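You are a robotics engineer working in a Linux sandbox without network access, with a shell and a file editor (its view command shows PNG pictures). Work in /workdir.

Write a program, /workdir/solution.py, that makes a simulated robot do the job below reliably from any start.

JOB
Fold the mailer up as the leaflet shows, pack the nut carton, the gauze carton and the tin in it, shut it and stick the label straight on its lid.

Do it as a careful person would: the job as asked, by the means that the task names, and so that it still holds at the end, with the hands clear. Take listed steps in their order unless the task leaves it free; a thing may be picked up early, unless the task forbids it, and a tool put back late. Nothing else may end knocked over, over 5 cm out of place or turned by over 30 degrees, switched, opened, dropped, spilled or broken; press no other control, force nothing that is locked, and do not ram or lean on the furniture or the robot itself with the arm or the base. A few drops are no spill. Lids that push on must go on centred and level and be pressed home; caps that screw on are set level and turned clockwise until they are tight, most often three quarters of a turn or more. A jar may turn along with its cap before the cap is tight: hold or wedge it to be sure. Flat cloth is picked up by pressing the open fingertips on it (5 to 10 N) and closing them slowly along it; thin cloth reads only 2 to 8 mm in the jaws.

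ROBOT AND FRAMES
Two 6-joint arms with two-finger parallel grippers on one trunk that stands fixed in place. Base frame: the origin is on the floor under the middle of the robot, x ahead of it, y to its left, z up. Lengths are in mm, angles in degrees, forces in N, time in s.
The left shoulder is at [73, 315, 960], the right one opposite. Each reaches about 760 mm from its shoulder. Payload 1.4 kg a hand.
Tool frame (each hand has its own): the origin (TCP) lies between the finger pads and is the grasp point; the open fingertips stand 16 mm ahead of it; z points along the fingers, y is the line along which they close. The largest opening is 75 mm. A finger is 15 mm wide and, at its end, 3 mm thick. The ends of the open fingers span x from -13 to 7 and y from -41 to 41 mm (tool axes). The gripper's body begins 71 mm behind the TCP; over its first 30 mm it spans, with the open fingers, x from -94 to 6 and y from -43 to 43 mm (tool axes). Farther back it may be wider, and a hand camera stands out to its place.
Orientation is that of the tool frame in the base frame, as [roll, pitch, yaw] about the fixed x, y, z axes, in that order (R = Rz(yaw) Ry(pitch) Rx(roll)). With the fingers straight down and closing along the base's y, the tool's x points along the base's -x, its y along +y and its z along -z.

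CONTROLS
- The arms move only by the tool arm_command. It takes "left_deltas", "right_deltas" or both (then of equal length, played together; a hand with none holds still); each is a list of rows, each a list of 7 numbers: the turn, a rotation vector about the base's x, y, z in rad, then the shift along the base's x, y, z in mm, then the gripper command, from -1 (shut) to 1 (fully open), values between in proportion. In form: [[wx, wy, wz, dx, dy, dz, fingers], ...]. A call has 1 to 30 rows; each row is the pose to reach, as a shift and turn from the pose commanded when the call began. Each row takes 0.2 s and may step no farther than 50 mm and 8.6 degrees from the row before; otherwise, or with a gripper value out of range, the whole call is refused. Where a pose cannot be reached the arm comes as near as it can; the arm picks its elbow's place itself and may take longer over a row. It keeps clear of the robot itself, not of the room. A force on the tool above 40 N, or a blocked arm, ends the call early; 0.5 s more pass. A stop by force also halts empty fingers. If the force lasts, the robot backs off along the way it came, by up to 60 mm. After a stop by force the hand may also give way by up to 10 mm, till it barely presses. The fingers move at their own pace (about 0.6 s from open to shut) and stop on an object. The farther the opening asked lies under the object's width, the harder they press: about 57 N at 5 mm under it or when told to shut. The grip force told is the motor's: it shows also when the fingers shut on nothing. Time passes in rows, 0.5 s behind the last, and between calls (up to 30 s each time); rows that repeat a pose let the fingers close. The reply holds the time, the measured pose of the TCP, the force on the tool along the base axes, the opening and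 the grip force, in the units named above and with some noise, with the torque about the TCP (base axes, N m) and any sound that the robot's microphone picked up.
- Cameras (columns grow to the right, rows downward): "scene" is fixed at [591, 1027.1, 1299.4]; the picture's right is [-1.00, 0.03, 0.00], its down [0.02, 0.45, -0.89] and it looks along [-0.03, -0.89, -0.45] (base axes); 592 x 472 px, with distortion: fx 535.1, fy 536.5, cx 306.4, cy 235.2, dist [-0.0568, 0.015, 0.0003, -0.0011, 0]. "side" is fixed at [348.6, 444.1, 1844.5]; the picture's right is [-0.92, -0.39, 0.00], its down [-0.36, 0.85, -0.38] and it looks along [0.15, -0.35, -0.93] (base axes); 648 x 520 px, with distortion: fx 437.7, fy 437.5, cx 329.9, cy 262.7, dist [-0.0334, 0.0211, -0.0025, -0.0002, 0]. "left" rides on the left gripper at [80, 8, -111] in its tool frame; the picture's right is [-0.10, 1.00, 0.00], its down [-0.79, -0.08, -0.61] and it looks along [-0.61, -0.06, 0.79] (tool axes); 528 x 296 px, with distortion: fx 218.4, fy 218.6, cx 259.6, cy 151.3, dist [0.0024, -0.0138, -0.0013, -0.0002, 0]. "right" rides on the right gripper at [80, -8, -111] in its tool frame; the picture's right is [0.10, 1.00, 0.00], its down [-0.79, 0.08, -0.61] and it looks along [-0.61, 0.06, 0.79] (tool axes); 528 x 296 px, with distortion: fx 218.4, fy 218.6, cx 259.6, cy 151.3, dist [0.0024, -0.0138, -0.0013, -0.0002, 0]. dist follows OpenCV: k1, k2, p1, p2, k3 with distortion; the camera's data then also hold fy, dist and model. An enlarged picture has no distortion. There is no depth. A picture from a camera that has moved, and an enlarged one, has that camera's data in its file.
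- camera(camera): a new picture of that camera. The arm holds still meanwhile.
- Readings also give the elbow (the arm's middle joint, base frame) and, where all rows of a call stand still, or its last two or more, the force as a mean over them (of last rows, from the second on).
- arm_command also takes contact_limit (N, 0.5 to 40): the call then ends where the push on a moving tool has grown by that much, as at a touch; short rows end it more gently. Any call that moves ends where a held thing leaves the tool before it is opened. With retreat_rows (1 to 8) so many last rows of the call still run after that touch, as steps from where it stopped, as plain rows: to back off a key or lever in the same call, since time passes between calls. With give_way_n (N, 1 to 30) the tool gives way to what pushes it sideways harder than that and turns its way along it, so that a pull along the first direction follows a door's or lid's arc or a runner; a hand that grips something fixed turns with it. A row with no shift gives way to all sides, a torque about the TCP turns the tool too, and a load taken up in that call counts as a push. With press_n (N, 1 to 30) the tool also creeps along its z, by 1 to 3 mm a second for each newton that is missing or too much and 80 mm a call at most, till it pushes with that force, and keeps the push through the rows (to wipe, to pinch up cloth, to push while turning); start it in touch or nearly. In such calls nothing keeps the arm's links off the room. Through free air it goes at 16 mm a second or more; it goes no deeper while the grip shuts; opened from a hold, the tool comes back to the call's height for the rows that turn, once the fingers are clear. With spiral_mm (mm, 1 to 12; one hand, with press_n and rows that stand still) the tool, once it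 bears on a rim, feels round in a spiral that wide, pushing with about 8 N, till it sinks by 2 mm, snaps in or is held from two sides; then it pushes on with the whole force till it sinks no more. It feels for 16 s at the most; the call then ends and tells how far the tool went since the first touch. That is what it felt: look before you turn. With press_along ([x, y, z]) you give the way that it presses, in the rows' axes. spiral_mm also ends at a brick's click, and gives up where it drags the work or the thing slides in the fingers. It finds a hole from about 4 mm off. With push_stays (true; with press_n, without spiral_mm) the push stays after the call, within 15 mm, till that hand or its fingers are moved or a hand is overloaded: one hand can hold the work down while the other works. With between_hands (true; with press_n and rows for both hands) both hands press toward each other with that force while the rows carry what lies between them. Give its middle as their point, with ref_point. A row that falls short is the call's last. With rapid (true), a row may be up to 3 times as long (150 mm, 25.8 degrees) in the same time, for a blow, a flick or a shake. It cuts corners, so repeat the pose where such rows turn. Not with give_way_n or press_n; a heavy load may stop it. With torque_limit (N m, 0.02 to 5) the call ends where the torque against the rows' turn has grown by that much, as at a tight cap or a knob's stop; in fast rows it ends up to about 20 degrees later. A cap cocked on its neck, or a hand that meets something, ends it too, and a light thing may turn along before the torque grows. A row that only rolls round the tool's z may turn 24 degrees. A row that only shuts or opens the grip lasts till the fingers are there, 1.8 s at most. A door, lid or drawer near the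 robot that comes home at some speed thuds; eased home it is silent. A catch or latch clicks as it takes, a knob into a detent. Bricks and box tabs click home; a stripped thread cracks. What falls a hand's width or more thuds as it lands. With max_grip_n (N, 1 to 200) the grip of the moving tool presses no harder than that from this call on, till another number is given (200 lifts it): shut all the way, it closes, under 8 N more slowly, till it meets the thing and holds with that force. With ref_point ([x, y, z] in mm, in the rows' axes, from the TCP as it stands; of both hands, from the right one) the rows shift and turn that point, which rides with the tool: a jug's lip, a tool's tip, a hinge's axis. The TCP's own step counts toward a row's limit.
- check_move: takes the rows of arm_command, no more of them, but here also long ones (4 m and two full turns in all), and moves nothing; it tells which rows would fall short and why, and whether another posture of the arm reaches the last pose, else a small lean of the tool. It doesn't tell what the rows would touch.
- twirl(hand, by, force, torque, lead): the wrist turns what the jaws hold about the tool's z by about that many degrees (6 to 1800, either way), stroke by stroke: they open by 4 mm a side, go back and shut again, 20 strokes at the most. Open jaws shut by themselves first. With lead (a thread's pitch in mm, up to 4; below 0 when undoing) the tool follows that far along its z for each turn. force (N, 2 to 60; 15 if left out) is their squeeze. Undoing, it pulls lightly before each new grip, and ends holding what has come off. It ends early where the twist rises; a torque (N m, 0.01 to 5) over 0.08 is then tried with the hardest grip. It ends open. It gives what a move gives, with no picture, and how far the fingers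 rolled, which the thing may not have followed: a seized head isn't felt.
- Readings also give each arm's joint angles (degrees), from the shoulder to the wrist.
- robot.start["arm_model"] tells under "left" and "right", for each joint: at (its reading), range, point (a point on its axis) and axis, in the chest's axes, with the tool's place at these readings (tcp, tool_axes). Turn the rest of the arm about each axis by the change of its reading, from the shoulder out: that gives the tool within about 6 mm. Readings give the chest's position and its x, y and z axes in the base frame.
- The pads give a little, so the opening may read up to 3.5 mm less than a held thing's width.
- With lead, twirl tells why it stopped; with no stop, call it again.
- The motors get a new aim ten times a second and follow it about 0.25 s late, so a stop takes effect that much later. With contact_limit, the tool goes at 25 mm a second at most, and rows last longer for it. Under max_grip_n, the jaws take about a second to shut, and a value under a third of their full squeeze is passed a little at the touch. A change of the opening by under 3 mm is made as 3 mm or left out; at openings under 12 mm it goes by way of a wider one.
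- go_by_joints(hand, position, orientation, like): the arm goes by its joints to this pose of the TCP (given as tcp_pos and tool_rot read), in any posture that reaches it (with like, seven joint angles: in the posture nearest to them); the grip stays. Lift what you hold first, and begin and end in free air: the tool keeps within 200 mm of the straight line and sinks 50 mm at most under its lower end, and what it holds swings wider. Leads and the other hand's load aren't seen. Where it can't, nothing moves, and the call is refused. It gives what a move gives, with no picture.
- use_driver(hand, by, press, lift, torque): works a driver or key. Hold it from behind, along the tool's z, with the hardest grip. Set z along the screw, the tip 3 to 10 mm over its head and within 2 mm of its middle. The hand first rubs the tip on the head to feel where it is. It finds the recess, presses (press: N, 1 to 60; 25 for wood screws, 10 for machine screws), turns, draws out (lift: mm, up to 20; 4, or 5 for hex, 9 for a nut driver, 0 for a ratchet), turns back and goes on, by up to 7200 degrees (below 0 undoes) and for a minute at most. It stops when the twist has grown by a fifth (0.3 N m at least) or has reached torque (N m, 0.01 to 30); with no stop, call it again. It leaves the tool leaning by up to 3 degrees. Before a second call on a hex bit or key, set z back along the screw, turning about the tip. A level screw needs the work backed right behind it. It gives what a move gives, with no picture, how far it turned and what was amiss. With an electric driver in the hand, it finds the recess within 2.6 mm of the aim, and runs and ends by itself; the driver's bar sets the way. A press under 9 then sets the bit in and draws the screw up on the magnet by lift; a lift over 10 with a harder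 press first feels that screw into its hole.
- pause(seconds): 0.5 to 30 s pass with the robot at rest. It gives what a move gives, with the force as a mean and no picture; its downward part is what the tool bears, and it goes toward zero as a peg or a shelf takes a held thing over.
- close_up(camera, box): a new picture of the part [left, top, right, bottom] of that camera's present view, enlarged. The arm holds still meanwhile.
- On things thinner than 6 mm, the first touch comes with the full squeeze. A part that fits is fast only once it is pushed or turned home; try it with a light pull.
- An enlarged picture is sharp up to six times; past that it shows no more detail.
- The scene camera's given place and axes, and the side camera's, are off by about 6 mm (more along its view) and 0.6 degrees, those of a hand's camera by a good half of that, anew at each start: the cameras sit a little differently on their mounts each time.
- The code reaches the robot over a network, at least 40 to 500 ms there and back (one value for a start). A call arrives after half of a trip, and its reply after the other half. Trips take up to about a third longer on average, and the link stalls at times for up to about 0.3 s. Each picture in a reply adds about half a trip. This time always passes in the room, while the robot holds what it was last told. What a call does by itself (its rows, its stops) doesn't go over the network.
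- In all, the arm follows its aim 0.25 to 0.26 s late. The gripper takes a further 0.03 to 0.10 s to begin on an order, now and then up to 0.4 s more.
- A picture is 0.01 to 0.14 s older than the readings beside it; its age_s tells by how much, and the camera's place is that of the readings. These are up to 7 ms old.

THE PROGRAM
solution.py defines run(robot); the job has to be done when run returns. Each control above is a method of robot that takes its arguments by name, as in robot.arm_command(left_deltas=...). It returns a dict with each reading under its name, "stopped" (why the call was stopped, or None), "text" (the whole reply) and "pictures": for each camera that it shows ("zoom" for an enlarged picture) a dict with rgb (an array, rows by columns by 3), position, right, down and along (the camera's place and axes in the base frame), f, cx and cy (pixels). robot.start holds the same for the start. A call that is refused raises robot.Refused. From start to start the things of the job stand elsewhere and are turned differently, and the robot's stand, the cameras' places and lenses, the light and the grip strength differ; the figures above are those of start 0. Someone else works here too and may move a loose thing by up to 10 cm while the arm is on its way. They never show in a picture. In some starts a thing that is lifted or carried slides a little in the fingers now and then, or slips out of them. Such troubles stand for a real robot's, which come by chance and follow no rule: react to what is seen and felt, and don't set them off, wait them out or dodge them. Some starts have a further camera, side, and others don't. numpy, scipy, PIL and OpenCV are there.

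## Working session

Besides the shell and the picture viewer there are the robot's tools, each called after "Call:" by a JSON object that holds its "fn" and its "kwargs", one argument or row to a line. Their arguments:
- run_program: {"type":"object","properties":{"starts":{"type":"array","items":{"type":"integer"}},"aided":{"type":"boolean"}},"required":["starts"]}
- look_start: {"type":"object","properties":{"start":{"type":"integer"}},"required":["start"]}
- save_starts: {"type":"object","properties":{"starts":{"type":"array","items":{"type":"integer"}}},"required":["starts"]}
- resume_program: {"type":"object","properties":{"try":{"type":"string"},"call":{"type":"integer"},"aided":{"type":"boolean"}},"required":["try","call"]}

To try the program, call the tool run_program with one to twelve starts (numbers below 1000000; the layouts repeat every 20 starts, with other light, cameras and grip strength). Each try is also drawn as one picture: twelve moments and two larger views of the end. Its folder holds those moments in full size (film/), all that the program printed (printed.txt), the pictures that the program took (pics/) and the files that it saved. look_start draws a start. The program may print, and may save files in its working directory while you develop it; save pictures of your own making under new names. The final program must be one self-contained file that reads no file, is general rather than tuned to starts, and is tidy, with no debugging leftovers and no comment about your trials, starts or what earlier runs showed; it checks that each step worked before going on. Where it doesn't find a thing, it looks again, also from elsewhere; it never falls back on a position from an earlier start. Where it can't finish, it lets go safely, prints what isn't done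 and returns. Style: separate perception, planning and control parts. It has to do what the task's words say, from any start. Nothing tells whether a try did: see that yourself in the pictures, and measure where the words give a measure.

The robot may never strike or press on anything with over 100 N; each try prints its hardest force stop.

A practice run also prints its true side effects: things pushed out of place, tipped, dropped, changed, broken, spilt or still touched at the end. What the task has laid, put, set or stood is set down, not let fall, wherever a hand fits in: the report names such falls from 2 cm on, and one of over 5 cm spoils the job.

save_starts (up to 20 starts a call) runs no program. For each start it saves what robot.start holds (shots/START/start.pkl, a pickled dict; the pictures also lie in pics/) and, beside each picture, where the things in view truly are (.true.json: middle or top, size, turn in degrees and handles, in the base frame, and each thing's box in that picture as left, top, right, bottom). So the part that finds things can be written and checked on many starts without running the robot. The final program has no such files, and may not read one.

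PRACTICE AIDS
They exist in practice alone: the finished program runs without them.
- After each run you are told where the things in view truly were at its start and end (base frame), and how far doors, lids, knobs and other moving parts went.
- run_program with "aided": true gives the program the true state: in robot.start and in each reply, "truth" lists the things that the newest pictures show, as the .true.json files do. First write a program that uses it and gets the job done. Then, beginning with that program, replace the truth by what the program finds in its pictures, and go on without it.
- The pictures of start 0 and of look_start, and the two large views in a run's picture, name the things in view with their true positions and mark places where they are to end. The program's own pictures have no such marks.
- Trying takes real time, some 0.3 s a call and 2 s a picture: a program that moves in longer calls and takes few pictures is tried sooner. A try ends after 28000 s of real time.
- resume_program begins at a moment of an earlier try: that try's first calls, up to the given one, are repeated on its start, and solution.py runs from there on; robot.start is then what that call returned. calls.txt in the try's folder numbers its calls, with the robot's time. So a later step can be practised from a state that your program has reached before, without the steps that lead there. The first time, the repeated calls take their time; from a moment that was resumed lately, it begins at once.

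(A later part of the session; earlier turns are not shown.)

View /tmp/a.png

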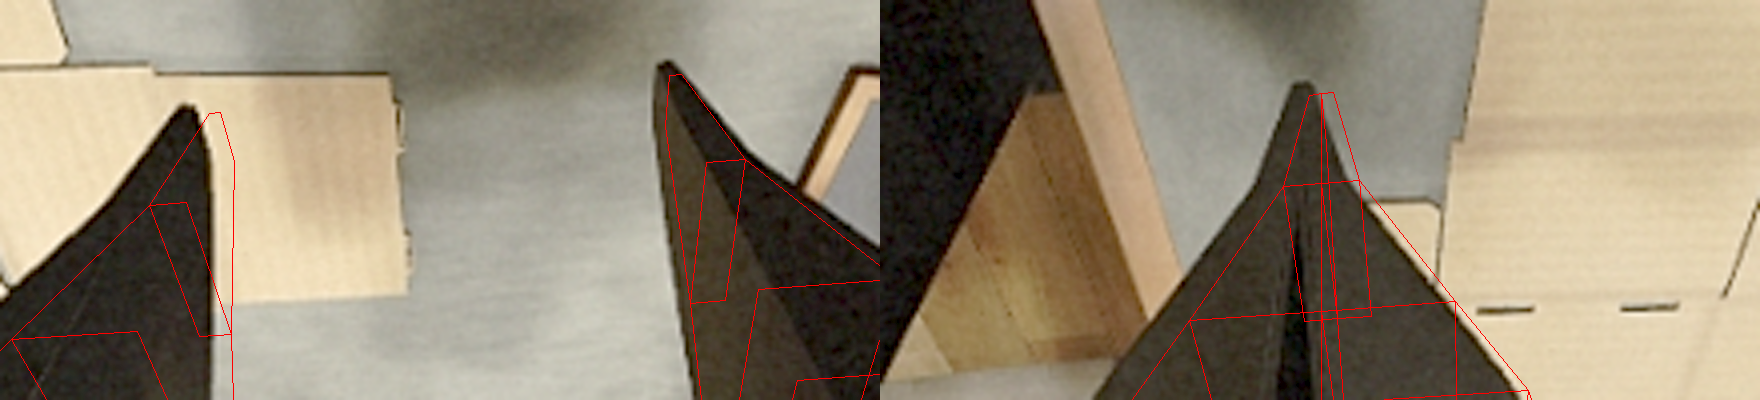

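```bash
cd /workdir
cat > /tmp/tips.py <<'EOF'
exec(open('src/geo.py').read()+open('src/model.py').read())
import pickle
ims=[]
for s in range(0,20,2):
    st=pickle.load(open(f'shots/{s}/start.pkl','rb'))
    ims.append(np.hstack([st['pictures'][h]['rgb'][100:160,170:350] for h in ('left','right')]))
cv2.imwrite('/tmp/a.png',cv2.resize(np.hstack([np.vstack(ims[:5]),np.vstack(ims[5:])]),None,fx=2,fy=2)[...,::-1])
EOF
cat > src/world.py <<'EOF'


HANDS = ('left', 'right')
TIP = vec(1.5, 0, 16)
TIP_CORNER = vec(6.0, 0, 15.7)
LINK_MASSES = ((1, 1.47, (0, 0, 130)), (2, 0.98, (120, 0, 54)), (3, 0.47, (60, 0, 55)), (4, 0.4, (0, 0, 0)),
               (5, 0.7, (70, 0, 0)))
MID_JOINTS = vec(35, 40, 85, 35, 90, 0)


def small_move(p):
    """Pose from a rotation vector in degrees and a shift."""
    return frame(rot_of(np.radians(p[:3])), p[3:6])


def joint_axes(hand, frames):
    k = SIDE[hand]
    return np.array([-k * frames[0][:3, 2], frames[1][:3, 1], frames[2][:3, 1], frames[3][:3, 1],
                     k * frames[4][:3, 2], -k * frames[5][:3, 0]])


def joint_levers(hand, frames, point):
    """How a point that rides on the tool moves with each joint (mm per radian)."""
    return np.cross(joint_axes(hand, frames), point - np.array([F[:3, 3] for F in frames[:6]]))


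def weight_torques(hand, q):
    frames, torque = link_frames(hand, q), np.zeros(6)
    for link, mass, centre in LINK_MASSES:
        torque[:link + 1] -= 9.81e-3 * mass * joint_levers(hand, frames, apply(frames[link], centre))[:link + 1, 2]
    return torque


class Posture:
    """What one arm reads: joint angles, the way each joint last moved, and the opening."""

    def __init__(self, hand, q, heading, gap):
        self.hand, self.q, self.heading, self.gap = hand, np.array(q, float), np.array(heading, float), gap
        self.weight = weight_torques(hand, self.q)

    def true_frames(self, p):
        """Link frames under the arm errors p: zero, gain, sag and play of the joints, the foot's seat, the wrist."""
        q = self.q + p[0:6] + p[6:12] * (self.q - MID_JOINTS) / 100 + p[12:18] * self.weight - p[18:24] * self.heading
        foot = frame(p=BASE[self.hand])
        seat = foot @ small_move(p[24:30]) @ inverse(foot)
        frames = [seat @ F for F in link_frames(self.hand, q)]
        stretch = p[36] * frames[1][:3, 2] + p[37] * frames[2][:3, 0] + p[38] * frames[3][:3, 0] + \
            p[39] * frames[2][:3, 1] + frames[6][:3, :3] @ p[40:43]
        frames[6][:3, 3] += stretch
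        return frames


ARM_MEAN = np.r_[np.zeros(12), 0, .03, .2, .3, .2, 0, .18, .08, .05, .03, .12, .05, np.zeros(19)]
ARM_SPREAD = np.r_[1, 1, 1, 1.8, 1.8, 2.5, [1.0] * 6, 0, .08, .15, .4, .6, 0, [.06] * 6, .3, .3, .1, 1.5, 1.5, 1.5,
                   .4, .4, .4, 2.5, 2.5, 3.5, [.7] * 4, .3, .3, .5] + 1e-4


def _edge_samples():
    """Points along the cut edges: panel index, place in the flat blank, outward normal."""
    rows = []
    for index, (name, (_, _, _, outline, creased)) in enumerate(PANELS.items()):
        o = np.array(outline, float)
        turn = np.sign(cv2.contourArea(o.astype(np.float32), True))
        for i, (a, b) in enumerate(zip(o, np.roll(o, -1, 0))):
            length = np.linalg.norm(b - a)
            if i in creased or length < 5 or (name.startswith('inner') and i in (3, 7)):
                continue
            n, t = int(length / 5) + 1, (b - a) / length
            rows += [(index, *(a + (b - a) * (j + .5) / n), turn * t[1], -turn * t[0]) for j in range(n)]
    rows += [(0, k * x, j * y, k * n, 0) for k in (-1, 1) for j in (-1, 1) for y in (21, 26, 31, 36)
             for x, n in ((78.7, 1), (83.4, -1))]
    rows = np.array(rows)
    return rows[:, 0].astype(int), rows[:, 1:3], rows[:, 3:5]


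EDGE_PANEL, EDGE_POINT, EDGE_NORMAL = _edge_samples()
MAP_ORIGIN = vec(-340, -230)


def _outline_maps():
    """For each panel, the distance (mm, below zero within it) from its outline, on a millimetre grid."""
    maps = {}
    for name, panel in PANELS.items():
        mask = np.zeros((630, 680), np.uint8)
        cv2.fillPoly(mask, [np.round((np.array(panel[3]) - MAP_ORIGIN) * 16).astype(np.int32)], 1, shift=4)
        maps[name] = cv2.distanceTransform(1 - mask, cv2.DIST_L2, 5) - cv2.distanceTransform(mask, cv2.DIST_L2, 5)
    return maps


OUTLINE_MAPS = _outline_maps()


def off_outline(name, flat):
    cells = np.clip(np.round(flat[..., :2] - MAP_ORIGIN), 0, (679, 629)).astype(int)
    return OUTLINE_MAPS[name][cells[..., 1], cells[..., 0]]


def carried_by(crease):
    """The panels that turn with a crease."""
    out = [crease]
    for name in CREASES:
        if PANELS[name][0] in out:
            out.append(name)
    return out


CARRIES = np.array([[name in carried_by(crease) for name in PANELS] for crease in CREASES])


class World:
    """Running estimate (a Kalman filter) of the mailer's place and folds and of the errors of arms and cameras."""

    def __init__(self):
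        parts = [('place', np.zeros(6), [30, 30, .05, .02, .02, 10]), ('folds', np.zeros(16), np.full(16, .05))]
        parts += [(hand, ARM_MEAN, ARM_SPREAD) for hand in HANDS]
        parts += [(camera, np.zeros(6), [.6, .6, .6, 6, 6, 10]) for camera in ('scene', 'side')]
        self.at, n = {}, 0
        for name, mean, _ in parts:
            self.at[name] = np.arange(n, n + len(mean))
            n += len(mean)
        self.x = np.concatenate([p[1] for p in parts])
        self.cov = np.diag(np.concatenate([p[2] for p in parts]) ** 2.0)

    @property
    def base(self):
        x, y, z, rx, ry, yaw = self.x[:6]
        return flat_frame(x, y, yaw, TABLE + z) @ small_move([rx, ry, 0, 0, 0, 0])

    @property
    def ground(self):
        """The mailer's frame, laid flat on the table."""
        return flat_frame(self.x[0], self.x[1], self.x[5])

    @property
    def folds(self):
        return dict(zip(CREASES, self.x[self.at['folds']]))

    def panels(self, **folds):
        return panel_frames(self.base, {**self.folds, **folds})

    def tool(self, posture):
        return posture.true_frames(self.x[self.at[posture.hand]])[-1]

    def _forget(self, index, value, spread):
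        self.cov[index, :] = self.cov[:, index] = 0
        self.cov[index, index] = spread ** 2
        if value is not None:
            self.x[index] = value

    def expect(self, crease, angle=None, spread=10.0):
        self._forget(6 + CREASES.index(crease), angle, spread)

    def doubt(self, crease):
        i = 6 + CREASES.index(crease)
        return np.sqrt(self.cov[i, i])

    def may_have_slid(self, mm, degrees, to=None):
        if to is not None:
            self.x[[0, 1, 5]] = to[0, 3], to[1, 3], yaw_of(to)
        self.cov[[0, 1, 5], [0, 1, 5]] += vec(mm, mm, degrees) ** 2

    def camera_pose(self, view, p=None):
        p = self.x[self.at[view.camera]] if p is None else p
        if view.camera in HANDS:
            return view.postures[view.camera].true_frames(p)[-1] @ view.mount @ small_move(p[30:36])
        return view.given @ small_move(p)

    def _camera_slopes(self, view):
        """How the camera moves in its own axes with each of its error terms."""
        p = self.x[self.at[view.camera]]
        back = inverse(self.camera_pose(view, p))
        steps = [back @ self.camera_pose(view, p + 1e-3 * e) for e in np.eye(len(p))]
        return np.array([np.r_[np.degrees([D[2, 1], D[0, 2], D[1, 0]]), D[:3, 3]] for D in steps]).T / 1e-3

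    def robot_mask(self, view):
        """The pixels in which the robot's arms may stand."""
        mask = np.zeros(view.rgb.shape[:2], np.uint8)
        back = inverse(view.pose)
        for hand, posture in view.postures.items():
            frames = posture.true_frames(self.x[self.at[hand]])
            solids = [apply(frames[6], s) for s in hand_solids(hand, posture.gap)]
            if hand == view.camera:
                solids, slack = solids[:-2], 1.5
            else:
                solids += [apply(frames[link], s) for link, s in ARM_SOLIDS]
                slack = 4.0
            for solid in solids:
                depth = apply(back, solid)[:, 2]
                if depth.max() > 20:
                    hull = cv2.convexHull(np.round(view.project(solid)).astype(np.int32))
                    cv2.fillConvexPoly(mask, hull, 1)
                    cv2.polylines(mask, [hull], True, 1, 1 + int(2 * slack * view.f[0] / max(depth.mean(), 60)))
        return mask

    def edges_in(self, view, frames, which=slice(None)):
        """The edge samples on the faces turned to the camera: points, pixels, normals in the picture,
        width of the dark cut face in pixels, and whether nothing hides them."""
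        eye = view.pose[:3, 3]
        panel = EDGE_PANEL[which]
        F = np.array([frames[name] for name in PANELS])[panel]
        points = np.einsum('nij,nj->ni', F[:, :3, :2], EDGE_POINT[which]) + F[:, :3, 3]
        out = np.einsum('nij,nj->ni', F[:, :3, :2], EDGE_NORMAL[which])
        face = F[:, :3, 2]
        height = ((eye - points) * face).sum(1) - CARD / 2
        points = points + face * CARD * (height > 0)[:, None]
        face = face * np.sign(height)[:, None]
        pixels, ahead, beyond, under = view.project(np.array([points, points + np.cross(face, out), points + out,
                                                              points - CARD * face]))
        along = ahead - pixels
        normals = np.column_stack([along[:, 1], -along[:, 0]]) / (np.linalg.norm(along, axis=1)[:, None] + 1e-9)
        normals *= np.sign(((beyond - pixels) * normals).sum(1))[:, None]
        distance = np.linalg.norm(eye - points, axis=1)
        seen = view.inside(pixels, 4) & ((points - eye) @ view.pose[:3, 2] > 25) & (np.abs(height) > 0.08 * distance)
        seen &= sample(view.mask, pixels) == 0
        for index, name in enumerate(PANELS):
            back = inverse(frames[name])
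            p, e = apply(back, points), apply(back, eye)
            for level in (0.3, CARD - 0.3):
                t = (level - p[:, 2]) / (e[2] - p[:, 2] + 1e-9)
                hit = off_outline(name, p + t[:, None] * (e - p)) < 1.0
                seen &= ~(hit & (t * distance > 1.5) & (t < 1) & (panel != index))
        return points, pixels, normals, ((under - pixels) * normals).sum(1), seen

    def _slopes(self, view, frames, points, normals, panel):
        """How far each edge sample moves along its normal with the mailer's terms, and with the camera's pose."""
        here = view.project(points)
        pull = np.column_stack([((view.project(points + .01 * e) - here) * normals).sum(1) / .01 for e in np.eye(3)])
        degree = np.pi / 180
        turn = np.cross(points - frames['base'][:3, 3], pull) * degree
        columns = [pull, turn @ frames['base'][:3, :2], turn[:, 2:]]
        for crease, carried in zip(CREASES, CARRIES):
            F, (_, point, out) = frames[crease], PANELS[crease][:3]
            axis, pivot = F[:3, :3] @ (out[1], -out[0], 0), apply(F, (*point, CARD / 2))
            columns.append((np.cross(points - pivot, pull) @ axis * degree * carried[panel])[:, None])
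        R = view.pose[:3, :3]
        return np.hstack(columns), -np.hstack([np.cross(points - view.pose[:3, 3], pull) @ R * degree, pull @ R])

    def observe(self, views, rounds=7):
        """Fit the model's edges to the pictures. Returns, for each panel, how many samples were found of how many
        should have been seen."""
        n = len(self.x)
        wobble = np.concatenate([[.08] * 3 + [.35] * 3 if v.camera in HANDS else [.004] * 3 + [.05] * 3 for v in views])
        prior = np.zeros((n + len(wobble),) * 2)
        prior[:n, :n], prior[n:, n:] = self.cov, np.diag(wobble ** 2)
        start = np.r_[self.x, np.zeros(len(wobble))]
        state, cov, firm = start.copy(), prior, np.linalg.inv(prior)
        slopes = [self._camera_slopes(v) for v in views]
        for step in range(rounds):
            frames, batches = self.panels(), []
            counts = np.zeros((len(PANELS), 2), int)
            for k, view in enumerate(views):
                own = np.arange(n + 6 * k, n + 6 * k + 6)
                view.pose = self.camera_pose(view) @ small_move(state[own])
                if step % 3 == 0:
                    view.mask = self.robot_mask(view)
                points, pixels, normals, cut, seen = self.edges_in(view, frames)
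                if not seen.any():
                    continue
                J = np.zeros((seen.sum(), len(state)))
                J[:, :22], J[:, own] = self._slopes(view, frames, points[seen], normals[seen], EDGE_PANEL[seen])
                J[:, self.at[view.camera]] = J[:, own] @ slopes[k]
                scale = view.f[0] / np.linalg.norm(points[seen] - view.pose[:3, 3], axis=1)
                noise = np.hypot(0.45, 0.4 * scale)
                unsure = np.sqrt(((J @ (prior * 0.2 ** step + (cov if step else 0))) * J).sum(1))
                window = np.hypot(unsure, noise)
                offset, found = find_edges(view, pixels[seen], normals[seen], cut[seen], window)
                np.add.at(counts, EDGE_PANEL[seen], np.column_stack([found & (np.abs(offset) < 2 * noise), found | True]))
                batches.append((J[found], offset[found], noise[found], window[found]))
            if not batches:
                break
            J, offset, noise, window = (np.concatenate(b) for b in zip(*batches))
            change = np.zeros(len(state))
            for narrow in (2.0, 1.2, 0.8, 0.6):
                width = np.maximum(narrow * window, 1.5 * noise)
                weight = 1 / (1 + ((offset - J @ change) / width) ** 2) ** 2 / (noise ** 2 + (0.5 * window) ** 2)
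                cov = np.linalg.inv(firm + J.T @ (J * weight[:, None]))
                change = cov @ (J.T @ (weight * offset) - firm @ (state - start))
            state += change
            self.x = state[:n].copy()
        self.cov = (cov[:n, :n] + cov[:n, :n].T) / 2
        return dict(zip(PANELS, counts))

    def observe_fingertips(self, view):
        """Find the hand camera's seat from where its picture shows the fingertips. Returns how many it found."""
        hand = view.camera
        gap, terms = view.postures[hand].gap, self.at[hand][30:36]
        corners = [TIP_CORNER + (0, y, 0) for y in ([0] if gap < 2 else [-gap / 2 - 1, gap / 2 + 1])]
        found = 0
        for corner in corners:
            def pixel(p, point=corner):
                return view.project(point, view.mount @ small_move(p))
            here = pixel(self.x[terms])
            seen = find_fingertip(view, here, unit(here - pixel(self.x[terms], corner - (0, 0, 5))))
            if seen is None:
                continue
            H = np.zeros((2, len(self.x)))
            H[:, terms] = np.array([(pixel(self.x[terms] + .01 * e) - here) / .01 for e in np.eye(6)]).T
            S = H @ self.cov @ H.T + np.eye(2) * (view.f[0] / 800) ** 2
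            if (seen - here) @ np.linalg.solve(S, seen - here) < 20:
                gain = self.cov @ H.T @ np.linalg.inv(S)
                self.x, self.cov = self.x + gain @ (seen - here), self.cov - gain @ S @ gain.T
                found += 1
        return found


def find_fingertip(view, guess, ahead):
    """The end of the dark finger that points along `ahead` near the pixel `guess`, against a light ground."""
    step = view.f[0] / 146 / 5
    across = vec(ahead[1], -ahead[0])
    a, b = np.mgrid[-60:61, -60:61] * step
    patch = sample(view.rgb, guess + a[..., None] * ahead + b[..., None] * across).astype(np.float32).mean(2)
    patch = cv2.GaussianBlur(patch, (0, 0), 0.8)
    dark, light = np.percentile(patch, 3), np.percentile(patch, 60)
    count, labels = cv2.connectedComponents((patch < (dark + light) / 2).astype(np.uint8))
    roots = labels[0][labels[0] > 0]
    if light - dark < 30 or not len(roots):
        return None
    rows, columns = np.nonzero(labels == np.bincount(roots).argmax())
    end = rows > rows.max() - 8
    if rows.max() > 115 or np.ptp(columns[end]) > 35:
        return None
    return guess + ((rows.max() - 60) * ahead + (columns[end].mean() - 60) * across) * step


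def edge_strength(view, pixels, normals, cut, offsets):
    """How much the picture looks like a card edge at these offsets along each sample's normal."""
    at = pixels[:, None] + normals[:, None] * offsets[..., None]
    along = np.column_stack([normals[:, 1], -normals[:, 0]])[:, None] * 1.5
    slope = sum(sample(view.slope_x, at + k * along) * normals[:, None, :1] +
                sample(view.slope_y, at + k * along) * normals[:, None, 1:] for k in (-1, 0, 1)) / 3
    darker, greyer = -slope[..., 0], np.maximum(-slope[..., 1], 0)
    strength = np.where((cut > 0.8)[:, None], np.maximum(darker, 0), np.maximum(darker, -0.6 * darker) + greyer)
    return strength * (view.inside(at) & (sample(view.mask, at) == 0))


def find_edges(view, pixels, normals, cut, window):
    """For each sample, the offset of the likeliest edge within about three windows, and whether there is one."""
    reach = np.clip(3 * window, 2.5, 45)
    half = int(np.clip(reach.max(), 10, 45))
    offsets = reach[:, None] * np.linspace(-1, 1, 2 * half + 1)
    strength = edge_strength(view, pixels, normals, cut, offsets)
    card = sample(view.card, pixels[:, None] + normals[:, None] * (offsets - 2.5)[..., None])
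    peak = (strength[:, 1:-1] >= strength[:, :-2]) & (strength[:, 1:-1] > strength[:, 2:])
    peak &= (strength[:, :-2] > 0) & (strength[:, 2:] > 0) & (strength[:, 1:-1] > 0.018)
    merit = (np.tanh(strength / 0.08) * (0.15 + card) * np.exp(-1.5 * (offsets / reach[:, None]) ** 2))[:, 1:-1] * peak
    rows, best = np.arange(len(pixels)), merit.argmax(1) + 1
    a, b, c = strength[rows, best - 1], strength[rows, best], strength[rows, best + 1]
    shift = 0.5 * (a - c) / np.minimum(a - 2 * b + c, -1e-9)
    return offsets[rows, best] + np.clip(shift, -1, 1) * reach / half, merit.max(1) > 0
EOF
python3 - <<'EOF'
s=open('/workdir/src/model.py').read()
s=s.replace("""_block(-94, -12, -32, 32, -200, -90), _block(76, 110, y - 13, y + 13, -140, -105)]
""","""_block(-94, -12, -32, 32, -200, -90), _block(-12, 80, y - 6, y + 6, -128, -116),
                     _block(74, 106, y - 13, y + 13, -138, -105)]


ARM_SOLIDS = [(1, _block(-35, 35, -38, 38, -35, 300)), (2, _block(-35, 280, -38, 38, 20, 95)),
              (3, _block(-30, 105, -35, 35, -30, 100))]
""")
s=s.replace('''    def __init__(self, picture):
        self.rgb = picture['rgb']
''','''    def __init__(self, picture, camera=None, postures=None):
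        self.rgb, self.camera, self.postures = picture['rgb'], camera, postures
''').replace("self.pose = frame(u @ vt, picture['position'])","self.pose = self.given = frame(u @ vt, picture['position'])\n        if camera in BASE:\n            self.mount = hand_camera_mount(camera)")
s=s.replace('''self.rgb.shape[0])

''','''self.rgb.shape[0])
        self.mask = np.zeros(self.rgb.shape[:2], np.uint8)
        log = np.log(cv2.GaussianBlur(self.rgb.astype(np.float32), (0, 0), 0.7) + 40)
        layers = np.dstack([np.exp(log[..., 0]) / cv2.dilate(np.exp(log[..., 0]), np.ones((7, 7))), log[..., 0] - log[..., 2]])
        red = np.exp(log[..., 0])
        level = cv2.GaussianBlur(cv2.dilate(red, np.ones((9, 9))), (0, 0), 2)
        tint = cv2.GaussianBlur(log[..., 0] - log[..., 2], (0, 0), 0.7)
        self.slope_x, self.slope_y = (np.dstack([cv2.Sobel(red, -1, *d, scale=1 / 8) / level,
                                                 cv2.Sobel(tint, -1, *d, scale=1 / 8)]) for d in ((1, 0), (0, 1)))
        self.card = np.clip((tint - 0.15) / 0.1, 0, 1)

''',1)
s=s.replace("        layers = np.dstack([np.exp(log[..., 0]) / cv2.dilate(np.exp(log[..., 0]), np.ones((7, 7))), log[..., 0] - log[..., 2]])\n","")
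s=s.replace('''class View:''','''def hand_camera_mount(hand):
    return MOUNTS[hand]


MOUNTS = {}


class View:''')
open('/workdir/src/model.py','w').write(s)
EOF
cat > src/ctl.py <<'EOF'


DEAD_UP, DEAD_DOWN = vec(.33, 1.28, .72, .75, .72, .55), vec(.33, 1.4, 1.1, .75, .72, .55)
STIFFNESS = vec(80, 80, 80, 10, 10, 10)


def read_pose(reply, hand):
    return frame(Rotation.from_euler('xyz', reply[hand + '_tool_rot'], degrees=True).as_matrix(), reply[hand + '_tcp_pos'])


def lead(heading):
    """How far a joint's aim has to run ahead of it to overcome its friction."""
    return heading * np.where(heading > 0, DEAD_UP, DEAD_DOWN)


class Failed(Exception):
    """A step could not be done."""


class Goal:
    """A true tool pose to pass through, with the opening there and a force to push with."""

    def __init__(self, pose, gap=None, push=(0, 0, 0)):
        self.pose, self.gap, self.push = pose, gap, vec(*push)


class Rig:
    """Drives the soft arms to true poses, and takes pictures."""

    def __init__(self, robot, world):
        self.robot, self.world, self.reply = robot, world, robot.start
        self.aimed = {h: read_pose(self.reply, h) for h in HANDS}
        self.heading = {h: np.zeros(6) for h in HANDS}
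        self.gap = {h: min(75.0, self.reply[h + '_finger_gap']) for h in HANDS}
        self.push = {h: np.zeros(3) for h in HANDS}
        self.sounds = []
        for hand in HANDS:
            MOUNTS[hand] = inverse(self.aimed[hand]) @ View(robot.start['pictures'][hand]).given
        self.cameras = {name: View(p, name, self.postures()) for name, p in robot.start['pictures'].items()}
        self.goal = {h: self.tool(h) for h in HANDS}

    def joints(self, hand):
        q = joints_for(hand, read_pose(self.reply, hand))
        coarse = np.delete(np.array(self.reply[hand + '_joint angles'], float), 2)
        return coarse if q is None or np.abs(q - coarse).max() > 0.5 else (q + coarse) / 2

    def posture(self, hand):
        return Posture(hand, self.joints(hand), self.heading[hand], max(0.0, self.reply[hand + '_finger_gap']))

    def postures(self):
        return {h: self.posture(h) for h in HANDS}

    def tool(self, hand):
        return self.world.tool(self.posture(hand))

    def tip(self, hand):
        return apply(self.tool(hand), TIP)

    def force(self, hand):
        return np.array(self.reply.get(hand + '_mean force', self.reply[hand + '_ft_force']), float)

    def opening(self, hand):
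        return self.reply[hand + '_finger_gap']

    def _joints_to_read(self, hand, pose, heading, error):
        """The joint readings at which the tool truly has this pose; error is the last known read-to-true step."""
        for _ in range(2):
            read = pose @ inverse(error)
            q = joints_for(hand, read)
            if q is None:
                raise Failed(f'the {hand} arm cannot reach {np.round(pose[:3, 3])}')
            error = inverse(read) @ self.world.tool(Posture(hand, q, heading, 0))
        exact = joints_for(hand, pose @ inverse(error))
        return q if exact is None else exact, error

    def _aims(self, hand, goals):
        """Poses to command for these goals, ahead of them by the joints' friction and the push; with the headings."""
        last, heading, out = self.joints(hand), self.heading[hand].copy(), []
        error = inverse(link_frames(hand, last)[-1]) @ self.tool(hand)
        play = self.world.x[self.world.at[hand]][18:24]
        for goal in goals:
            q, error = self._joints_to_read(hand, goal.pose, heading, error)
            turned = np.where(np.abs(q - last) > 0.12, np.sign(q - last), heading)
            q += (turned - heading) * play
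            last = np.where((q - last) * turned > 0, q, last)
            heading = turned
            frames = link_frames(hand, q)
            strain = np.degrees(joint_levers(hand, frames, apply(frames[6], TIP)) @ goal.push / 1000 / STIFFNESS)
            share = np.clip(np.abs(strain) / DEAD_UP, 0, 1)
            ahead = lead(heading) * (1 - share) + lead(np.where(heading * strain < 0, heading * goal_slides(goal), np.sign(strain))) * share
            aim = np.clip(q + ahead + strain, LIMITS[:, 0] + .7, LIMITS[:, 1] - .7)
            out.append((link_frames(hand, aim)[-1], goal.gap, heading))
        return out

    def _resample(self, paths, speed, turn):
        """Cut the hands' paths, which have equally many goals, into rows of at most this length and turn."""
        rows = {h: [] for h in paths}
        last = {h: Goal(self.goal[h], self.gap[h], self.push[h]) for h in paths}
        for i in range(max(map(len, paths.values()))):
            ends = {h: p[min(i, len(p) - 1)] for h, p in paths.items()}
            ends = {h: g if isinstance(g, Goal) else Goal(g) for h, g in ends.items()}
            count = 1 + int(max(max(np.divide(apart(last[h].pose, ends[h].pose), (speed, turn))) for h in paths))
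            for h, b in ends.items():
                a = last[h]
                gap = a.gap if b.gap is None else b.gap
                rows[h] += [Goal(blend(a.pose, b.pose, s), a.gap + s * (gap - a.gap), a.push + s * (b.push - a.push))
                            for s in np.arange(1, count + 1) / count]
                last[h] = rows[h][-1]
        return rows

    def _send(self, aims, **options):
        """Play rows of (pose, opening, heading). Returns False if the robot ended them early."""
        steps = {h: [] for h in aims}
        for i in range(len(next(iter(aims.values())))):
            before = {h: steps[h][-1][0] if steps[h] else self.aimed[h] for h in aims}
            count = 1 + int(max(max(np.divide(apart(before[h], aims[h][i][0]), (48, 8.3))) for h in aims))
            for h in aims:
                pose, gap, heading = aims[h][i]
                steps[h] += [(blend(before[h], pose, (k + 1) / count), gap, heading) for k in range(count)]
        for first in range(0, len(next(iter(steps.values()))), 30):
            rows = {}
            for h, todo in steps.items():
                A = self.aimed[h]
                rows[h + '_deltas'] = [np.r_[rotvec_of(P[:3, :3] @ A[:3, :3].T), P[:3, 3] - A[:3, 3],
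                                             np.clip(gap / 37.5 - 1, -1, 1)].tolist() for P, gap, _ in todo[first:first + 30]]
            self.reply = self.robot.arm_command(**rows, **options)
            for h, todo in steps.items():
                self.aimed[h], self.gap[h], self.heading[h] = todo[first:first + 30][-1]
            self.after_call()
            if self.reply['stopped']:
                for h in steps:
                    self.aimed[h] = read_pose(self.reply, h)
                    self.goal[h], self.push[h] = self.tool(h), np.zeros(3)
                return False
        return True

    def after_call(self):
        pass

    def move(self, paths, speed=25.0, turn=6.0, dwell=1, **options):
        """Lead one hand or both through goals (or bare poses). Speed and turn are per row."""
        rows = self._resample(paths, speed, turn)
        aims = {h: self._aims(h, r) for h, r in rows.items()}
        for h, r in rows.items():
            self.goal[h], self.push[h] = r[-1].pose, r[-1].push
        return self._send({h: a + a[-1:] * dwell for h, a in aims.items()}, **options)

    def settle(self, hand, within=1.0, tries=4):
        """In free air, nudge the joints until the fingertip is this near its goal. Returns how near it is."""
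        for attempt in range(tries + 1):
            miss = np.linalg.norm(self.tip(hand) - apply(self.goal[hand], TIP))
            if miss <= within or attempt == tries:
                return miss
            now, heading = self.joints(hand), self.heading[hand]
            frames = link_frames(hand, now)
            q, _ = self._joints_to_read(hand, self.goal[hand], heading, inverse(frames[6]) @ self.tool(hand))
            levers = np.radians(joint_levers(hand, frames, apply(frames[6], TIP))).T
            wanted, best = apply(self.goal[hand], TIP) - self.tip(hand), None
            for flips in np.ndindex(2, 1, 2, 2, 2, 1):
                way = np.where(flips, -1, 1) * np.where(heading == 0, 1, heading)
                A = np.vstack([levers, np.eye(6) * 0.6]) * way
                size, cost = nnls(A, np.r_[wanted, 0.6 * (q - now)])
                cost += 0.35 * sum(flips)
                if best is None or cost < best[0]:
                    best = cost, way, size * way
            _, way, change = best
            play = self.world.x[self.world.at[hand]][18:24]
            aim = np.where(way == heading, joints_for(hand, self.aimed[hand]), now + lead(way) + 2 * play * way) + change
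            aim = np.clip(aim, LIMITS[:, 0] + .7, LIMITS[:, 1] - .7)
            self._send({hand: [(link_frames(hand, aim)[-1], self.gap[hand], way)] * 2})

    def picture(self, camera, around=None):
        """A new view; with points to keep in it, an enlarged one."""
        if around is None:
            picture = self.robot.camera(camera=camera)['pictures'][camera]
        else:
            whole = self.cameras[camera]
            whole.postures = self.postures()
            pixels = whole.project(around, self.world.camera_pose(whole))
            low = np.clip(pixels.min(0) - 4, 0, whole.size - 40)
            high = np.clip(pixels.max(0) + 4, low + 40, whole.size)
            picture = self.robot.close_up(camera=camera, box=[int(v) for v in (*low, *high)])['pictures']['zoom']
        view = View(picture, camera, self.postures())
        view.pose = self.world.camera_pose(view)
        return view


def goal_slides(goal):
    return 1.0
EOF
sed -i 's/^from scipy.spatial.transform import Rotation/from scipy.optimize import nnls\nfrom scipy.spatial.transform import Rotation/' src/geo.py
cat > src/dev.py <<'EOF'


# ---- development helpers (not in the final program)
import pickle, base64, zlib, time
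np.set_printoptions(suppress=True, precision=1, linewidth=200)
SHORT={'front wall':'front','back wall':'back','lid':'lid','tuck flap':'tuck'}
for _s,_t in (('left','L'),('right','R')):
    for _a,_b in (('front ear','front_ear'),('back ear','back_ear'),('outer wall','outer'),('wall top','top'),('inner wall','inner'),('lid wing','wing')): SHORT[_s+' '+_a]=_b+_t
def abbr(n): return n.replace('front_ear','fe').replace('back_ear','be').replace('outer','o').replace('inner','i').replace('wing','w').replace('top','t').replace('front','F').replace('back','B')
class DevRig(Rig):
    shots=[];truth={};fresh={};log=[];ncall=0
    def after_call(s):
        for l in s.reply['text'].split('\n'):
            if not l.startswith(('left_','right_','time','chest')) and 'allow a turn' not in l: print('   !',l[:200])
        s.note(s.reply)
    def note(s,r):
        DevRig.fresh={}
        for t in r.get('truth',[]):
            s.truth[t['name']]=t
            if 'now' in t: DevRig.fresh[SHORT[t['name'][7:]]]=t['now']
    def say(s,tag,hands=HANDS):
        Mi=inverse(s.world.ground);t=f"{tag:8s}"
        for h in hands:
            p=apply(Mi,s.tip(h));c=apply(Mi@s.goal[h],TIP)
            t+=f" {h[0]}{p} e{c-p} F{(Mi[:3,:3]@s.force(h)).round()}"
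        m=s.truth.get('mailer')
        if m: t+=f" M{apply(Mi,m['centre']).round()} {wrap(m['yaw']-s.world.x[5]):.0f} {m['tilt']} "+' '.join(f'{abbr(n)}={a:.0f}' for n,a in s.fresh.items() if abs(a)>0)
        print(' '.join(t.split()).replace('[ ','['))
    def keep(s,v,overlay=False,tag=''):
        im=v.rgb.copy()
        if overlay:
            _,px,_,_,seen=s.world.edges_in(v,s.world.panels())
            for p in px[seen]: cv2.circle(im,(int(round(p[0])),int(round(p[1]))),1,(255,0,0),-1)
        k=min(400/im.shape[1],300/im.shape[0]);im=cv2.resize(im,None,fx=k,fy=k,interpolation=cv2.INTER_AREA)
        o=np.zeros((300,400,3),np.uint8);o[:im.shape[0],:im.shape[1]]=im[:300,:400];cv2.putText(o,f'{len(s.shots)} {tag}',(3,14),0,.5,(255,255,0));s.shots.append(o)
        ims=s.shots[(len(s.shots)-1)//16*16:];ims=ims+[o*0]*(-len(ims)%4)
        cv2.imwrite(f'mont{(len(s.shots)-1)//16}.jpg',np.vstack([np.hstack(ims[i:i+4]) for i in range(0,len(ims),4)])[...,::-1])
    def snap(s,cam='scene',at=(0,0,60),w=200,tag=''):
        if cam in HANDS: v=s.picture(cam)
        else:
            c=apply(s.world.ground,at);R=s.cameras[cam].pose[:3,:3]
            v=s.picture(cam,[c+w*(R[:,0]+.75*R[:,1])*k for k in (-1,1)])
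        s.keep(v,tag=tag);s.record([v],tag);return v
    def record(s,views,tag):
        d=dict(tag=tag,x=s.world.x.copy(),cov=s.world.cov.astype(float),fresh=dict(s.fresh),mailer=s.truth.get('mailer'),mounts=MOUNTS,
          views=[dict(camera=v.camera,post={h:(p.q,p.heading,p.gap) for h,p in v.postures.items()},pic=dict(rgb=cv2.imencode('.png',v.rgb)[1],right=v.given[:3,0],down=v.given[:3,1],along=v.given[:3,2],position=v.given[:3,3],f=v.f[0],fy=v.f[1],cx=v.centre[0],cy=v.centre[1],dist=v.dist)) for v in views])
        with open('views.pkl','ab') as f: pickle.dump(d,f)
    def checkpoint(s,name,extra=None):
        s.reply=s.robot.pause(seconds=0.5);s.note(s.reply)
        d={k:getattr(s,k) for k in s.__dict__ if k not in ('robot','world','reply','cameras')}
        cams={n:dict(rgb=v.rgb.shape,right=v.given[:3,0],down=v.given[:3,1],along=v.given[:3,2],position=v.given[:3,3],f=v.f[0],fy=v.f[1],cx=v.centre[0],cy=v.centre[1],dist=v.dist) for n,v in s.cameras.items()}
        pickle.dump(dict(rig=d,world=s.world.__dict__,cams=cams,mounts=MOUNTS,extra=extra),open(f'ck_{name}_{s.reply["time_s"]}.pkl','wb'))
def restore(robot,blob):
    d=pickle.loads(zlib.decompress(base64.b64decode(blob)))
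    w=World();w.__dict__.update(d['world']);MOUNTS.update(d['mounts'])
    r=DevRig.__new__(DevRig);r.__dict__.update(d['rig']);r.robot=robot;r.world=w;r.reply=robot.start;r.note(robot.start)
    r.cameras={n:View(dict(c,rgb=np.zeros(c['rgb'],np.uint8)),n,r.postures()) for n,c in d['cams'].items()}
    r.extra=d['extra']
    return w,r
def at(w,p,R,tip=TIP): return w.ground@frame(R,np.asarray(p,float)-R@tip)
EOF
cat > mk.sh <<'EOF'
#!/bin/bash
# usage: mk.sh [run_dir checkpoint] < experiment   -> solution.py ; prints the call number to resume from
cd /workdir
cat src/geo.py src/model.py src/world.py $(ls src/see.py src/plan.py 2>/dev/null) src/ctl.py $(ls src/job.py 2>/dev/null) src/dev.py > lib.py
cp lib.py solution.py
if [ -n "$1" ]; then python3 - "$1" "$2" <<'PY'
import sys,glob,zlib,base64
d=glob.glob(f'runs/{sys.argv[1]}*')[0]
f=sorted(glob.glob(f'{d}/ck_{sys.argv[2]}_*.pkl'))[0];t=float(f.split('_')[-1][:-4])
L=[l.split() for l in open(d+'/calls.txt') if 'pause' in l]
print('resume',d.split('/')[1],'call',min(L,key=lambda l:abs(float(l[1])-t))[:2],t)
open('solution.py','a').write(f"\nCK='{base64.b64encode(zlib.compress(open(f,'rb').read())).decode()}'\n")
PY
fi
cat >> solution.py
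EOF
./mk.sh <<'EOF'
def run(robot):
    w=World();r=DevRig(robot,w);r.note(robot.start);m=r.truth['mailer']
    w.may_have_slid(0,0,flat_frame(*m['centre'][:2],m['yaw']));w.cov[0,0]=w.cov[1,1]=25;w.cov[5,5]=1
    home={h:frame(aim((0,0,-1),(-1,0,0)),(330,SIDE[h]*400,900)) for h in HANDS}
    r.move({h:[home[h]] for h in HANDS})
    for h in HANDS:
        c=w.ground[:3,3];d=unit((c-BASE[h])*[1,1,0]);s=np.cross(UP,d)
        for (a,b,z,fw,sd,ro,gap) in ((-60,0,130,.1,0,0,75),(-30,0,60,.2,0,0,0),(-60,60,110,.4,-.4,-60,75),(-60,-60,110,.4,.4,60,75),(30,0,90,.7,0,0,0),(-100,0,50,0,-.3,70,75),(0,30,50,.4,.3,-70,75)):
            T=frame(aim(-UP+d*fw+s*sd,rot(UP,ro)@-d),c+a*d+b*s+z*UP)
            r.move({h:[Goal(T,gap)]},dwell=3);e0=r.settle(h,tries=0);e1=r.settle(h,tries=1,within=.5);e2=r.settle(h,tries=1,within=.5)
            t0=time.time();v=r.picture(h);p0=r.tip(h)
            n=0
            if z==60 or (z==50 and a==0): n=w.observe_fingertips(r.picture(h,apply(r.tool(h),[(6,-gap/2-15,-5),(6,gap/2+15,45)])))
            t1=time.time();cn=w.observe([v]);r.keep(v,True)
            print(h,'%.1f %.1f %.1f'%(e0,e1,e2),n,sum(cn.values()),r.tip(h)-p0,w.x[w.at[h]][30:36],'%.1f %.1f'%(t1-t0,time.time()-t1))
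        r.move({h:[Goal(frame(T[:3,:3],T[:3,3]+80*UP),0),home[h]]})
    print(w.x[:6]);r.checkpoint('cal')
EOF
```

```text
(no output)
```

Call:
{"fn": "run_program", "kwargs": {
  "starts": [1],
  "aided": true
}}

```text
start 1: the program ran to its end; ended at 104 s after 61 calls; force stops 0; side effects: none; picture: runs/008_start1/film.png
truly, at the start (base frame, mm): mailer middle [404.0, -60.0, 741.0], turned -97.0 degrees; nut carton middle [609.0, 330.0, 758.0], turned 74.0 degrees; mailer inside top [408.0, -60.0, 743.0], turned -97.0 degrees; gauze carton middle [537.0, 351.0, 758.0], turned 74.0 degrees; tin middle [462.0, 372.0, 758.0], turned 74.0 degrees; label middle [484.0, -322.0, 815.0], turned -72.0 degrees; mailer right inner wall middle [379.0, -259.0, 741.0], turned to 0.0 degrees (shut 90.0, open 0.0); mailer right wall top middle [384.0, -222.0, 741.0], turned to 0.0 degrees (shut 90.0, open 0.0); label feeder middle [522.0, -309.0, 777.0], turned -72.0 degrees; mailer right outer wall middle [388.0, -183.0, 741.0], turned to -0.0 degrees (shut 90.0, open 0.0); mailer right front ear middle [303.0, -157.0, 741.0], turned to -0.0 degrees (shut 90.0, open 0.0); mailer right back ear middle [478.0, -179.0, 741.0], turned to 0.0 degrees (shut 90.0, open 0.0); order parts board middle [537.0, 351.0, 745.0], turned 74.0 degrees; mailer right lid wing middle [567.0, -184.0, 741.0], turned to 0.0 degrees (shut 90.0, open 0.0); mailer front wall middle [315.0, -49.0, 741.0], turned to 0.0 degrees (shut 90.0, open 0.0)
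truly, at the end (base frame, mm): mailer middle [404.0, -60.0, 741.0], turned -97.0 degrees; nut carton middle [609.0, 330.0, 758.0], turned 74.0 degrees; mailer inside top [408.0, -60.0, 743.0], turned -97.0 degrees; gauze carton middle [537.0, 351.0, 758.0], turned 74.0 degrees; tin middle [462.0, 372.0, 758.0], turned 74.0 degrees; label middle [484.0, -322.0, 815.0], turned -72.0 degrees; mailer right inner wall middle [379.0, -259.0, 741.0], turned to 0.0 degrees (shut 90.0, open 0.0); mailer right wall top middle [384.0, -222.0, 741.0], turned to 0.0 degrees (shut 90.0, open 0.0); label feeder middle [522.0, -309.0, 777.0], turned -72.0 degrees; order parts board middle [537.0, 351.0, 745.0], turned 74.0 degrees; mailer right outer wall middle [388.0, -183.0, 741.0], turned to -0.0 degrees (shut 90.0, open 0.0); mailer right front ear middle [303.0, -157.0, 741.0], turned to -0.0 degrees (shut 90.0, open 0.0); mailer right back ear middle [478.0, -179.0, 741.0], turned to 0.0 degrees (shut 90.0, open 0.0); mailer left inner wall middle [428.0, 140.0, 741.0], turned to 0.0 degrees (shut 90.0, open 0.0); mailer left wall top middle [424.0, 102.0, 741.0], turned to 0.0 degrees (shut 90.0, open 0.0); mailer right lid wing middle [567.0, -184.0, 741.0], turned to 0.0 degrees (shut 90.0, open 0.0)
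truly, parts that move: mailer right inner wall turns from 90 (shut) to 0 (open) degrees: 0 at the start, 0 to 0 on the way, 0 at the end; mailer right wall top turns from 90 (shut) to 0 (open) degrees: 0 at the start, 0 to 0 on the way, 0 at the end; mailer right outer wall turns from 90 (shut) to 0 (open) degrees: -0 at the start, -0 to -0 on the way, -0 at the end; mailer right front ear turns from 90 (shut) to 0 (open) degrees: -0 at the start, -0 to -0 on the way, -0 at the end; mailer right back ear turns from 90 (shut) to 0 (open) degrees: 0 at the start, 0 to 0 on the way, 0 at the end; mailer right lid wing turns from 90 (shut) to 0 (open) degrees: 0 at the start, 0 to 0 on the way, 0 at the end; mailer front wall turns from 90 (shut) to 0 (open) degrees: 0 at the start, 0 to 0 on the way, 0 at the end; mailer left inner wall turns from 90 (shut) to 0 (open) degrees: 0 at the start, 0 to 0 on the way, 0 at the end
left 0.9 0.4 0.4 0 [320 322] [ 9.  -9.3  4.5] [-0.   0.   0.1 -0.2  0.3  1. ] 0.4 0.1
left 1.9 1.6 0.9 1 [254 254] [-1.6  0.7 -0.7] [-0.1  0.2  0.2  2.7  2.2  1.6] 0.9 0.1
left 0.5 0.5 0.5 0 [249 252] [ 1.9 -0.1  3.4] [0.1 0.1 0.1 2.9 2.4 3.8] 0.4 0.1
left 1.2 0.5 0.5 0 [344 346] [ 0.4 -0.5 -0. ] [0.2 0.2 0.2 2.7 2.5 4.5] 0.4 0.1
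left 1.3 0.6 0.5 0 [267 268] [ 0.6 -0.1  0.4] [0.1 0.2 0.2 2.7 2.5 4.3] 0.4 0.1
left 3.1 1.1 1.9 0 [211 211] [ 1.3 -0.6  0.1] [0.2 0.2 0.2 2.7 2.6 4.7] 0.4 0.1
left 3.3 2.9 2.2 1 [131 132] [-0.7 -0.3 -0.7] [0.2 0.3 0.1 2.5 2.5 4.6] 0.7 0.1
right 1.9 0.7 0.7 0 [311 320] [9.4 6.5 5.7] [ 0.  -0.  -0.   0.1  0.9  0.9] 0.5 0.1
right 1.5 4.0 1.0 1 [254 256] [-0.3 -1.6  0.5] [ 0.1  0.  -0.   0.2  1.3  1.1] 0.7 0.1
right 1.8 1.3 1.6 0 [338 350] [ 1.3  0.5 -0.4] [-0.1  0.2 -0.  -0.2  0.9 -0.2] 0.5 0.1
right 1.5 1.6 1.4 0 [237 247] [1.7 0.3 1.2] [ 0.1  0.2  0.  -0.4  1.4  0.5] 0.5 0.1
right 2.6 0.8 0.7 0 [262 263] [ 0.8 -0.4 -0.3] [ 0.1  0.2  0.  -0.4  1.4 -0. ] 0.4 0.1
right 3.9 1.2 1.8 0 [161 163] [ 1.1  1.1 -0.3] [ 0.1  0.2  0.1 -0.4  1.5  0.1] 0.4 0.1
right 1.4 1.3 1.0 1 [121 121] [-0.3 -1.3 -0.6] [ 0.   0.4 -0.1 -0.6  1.2 -0. ] 0.6 0.1
[407.9 -61.5   0.   -0.   -0.  -97.3]
```

```bash
cd /workdir
./mk.sh 008 cal <<'EOF'
def run(robot):
    w,r=restore(robot,CK)
    Rr=aim((-.5,.2,-1),(0,-1,0)); Rl=aim((.45,0,-1),(0,-1,0))
    r.move({'left':[at(w,(-245,0,100),Rl),at(w,(-245,0,12),Rl)],'right':[at(w,(55,0,130),Rr),at(w,(55,0,12),Rr)]});r.say('above')
    r.move({'left':[Goal(at(w,(-243,0,0),Rl),0,(0,0,-1))],'right':[Goal(at(w,(55,0,3),Rr),0,(0,0,-10))]},speed=2);r.say('down')
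    G=w.ground[:3,:3]
    r.move({'left':[Goal(at(w,(-235,0,0),Rl),0,(0,0,-1)),Goal(at(w,(-233,0,0),Rl),0,G@(4,0,-1))]},speed=1);r.say('push')
    r.snap(at=(-233,0,10),w=40)
    for a in (2,4,8,15,25,35,45,60,75,90,105,120):
        c,s=np.cos(np.radians(a)),np.sin(np.radians(a));L=146 if a<20 else 130
        r.move({'left':[Goal(at(w,(-88-L*c,0,L*s),Rl),0,G@vec(c,0,-s)*(4 if a<20 else 0))]},speed=2 if a<20 else 6);r.say(f'a{a}',['left'])
        if a in (4,15): r.snap(at=(-233,0,10),w=60)
        if a in (45,90,120): r.snap()
    r.move({'left':[at(w,(-260,0,120),Rl)]},speed=10);r.say('rel');r.snap()
    r.reply=robot.pause(seconds=10);r.note(r.reply);r.say('wait');r.snap('right')
EOF
```

```text
resume 008_start1 call ['61', '103.4'] 103.4
```

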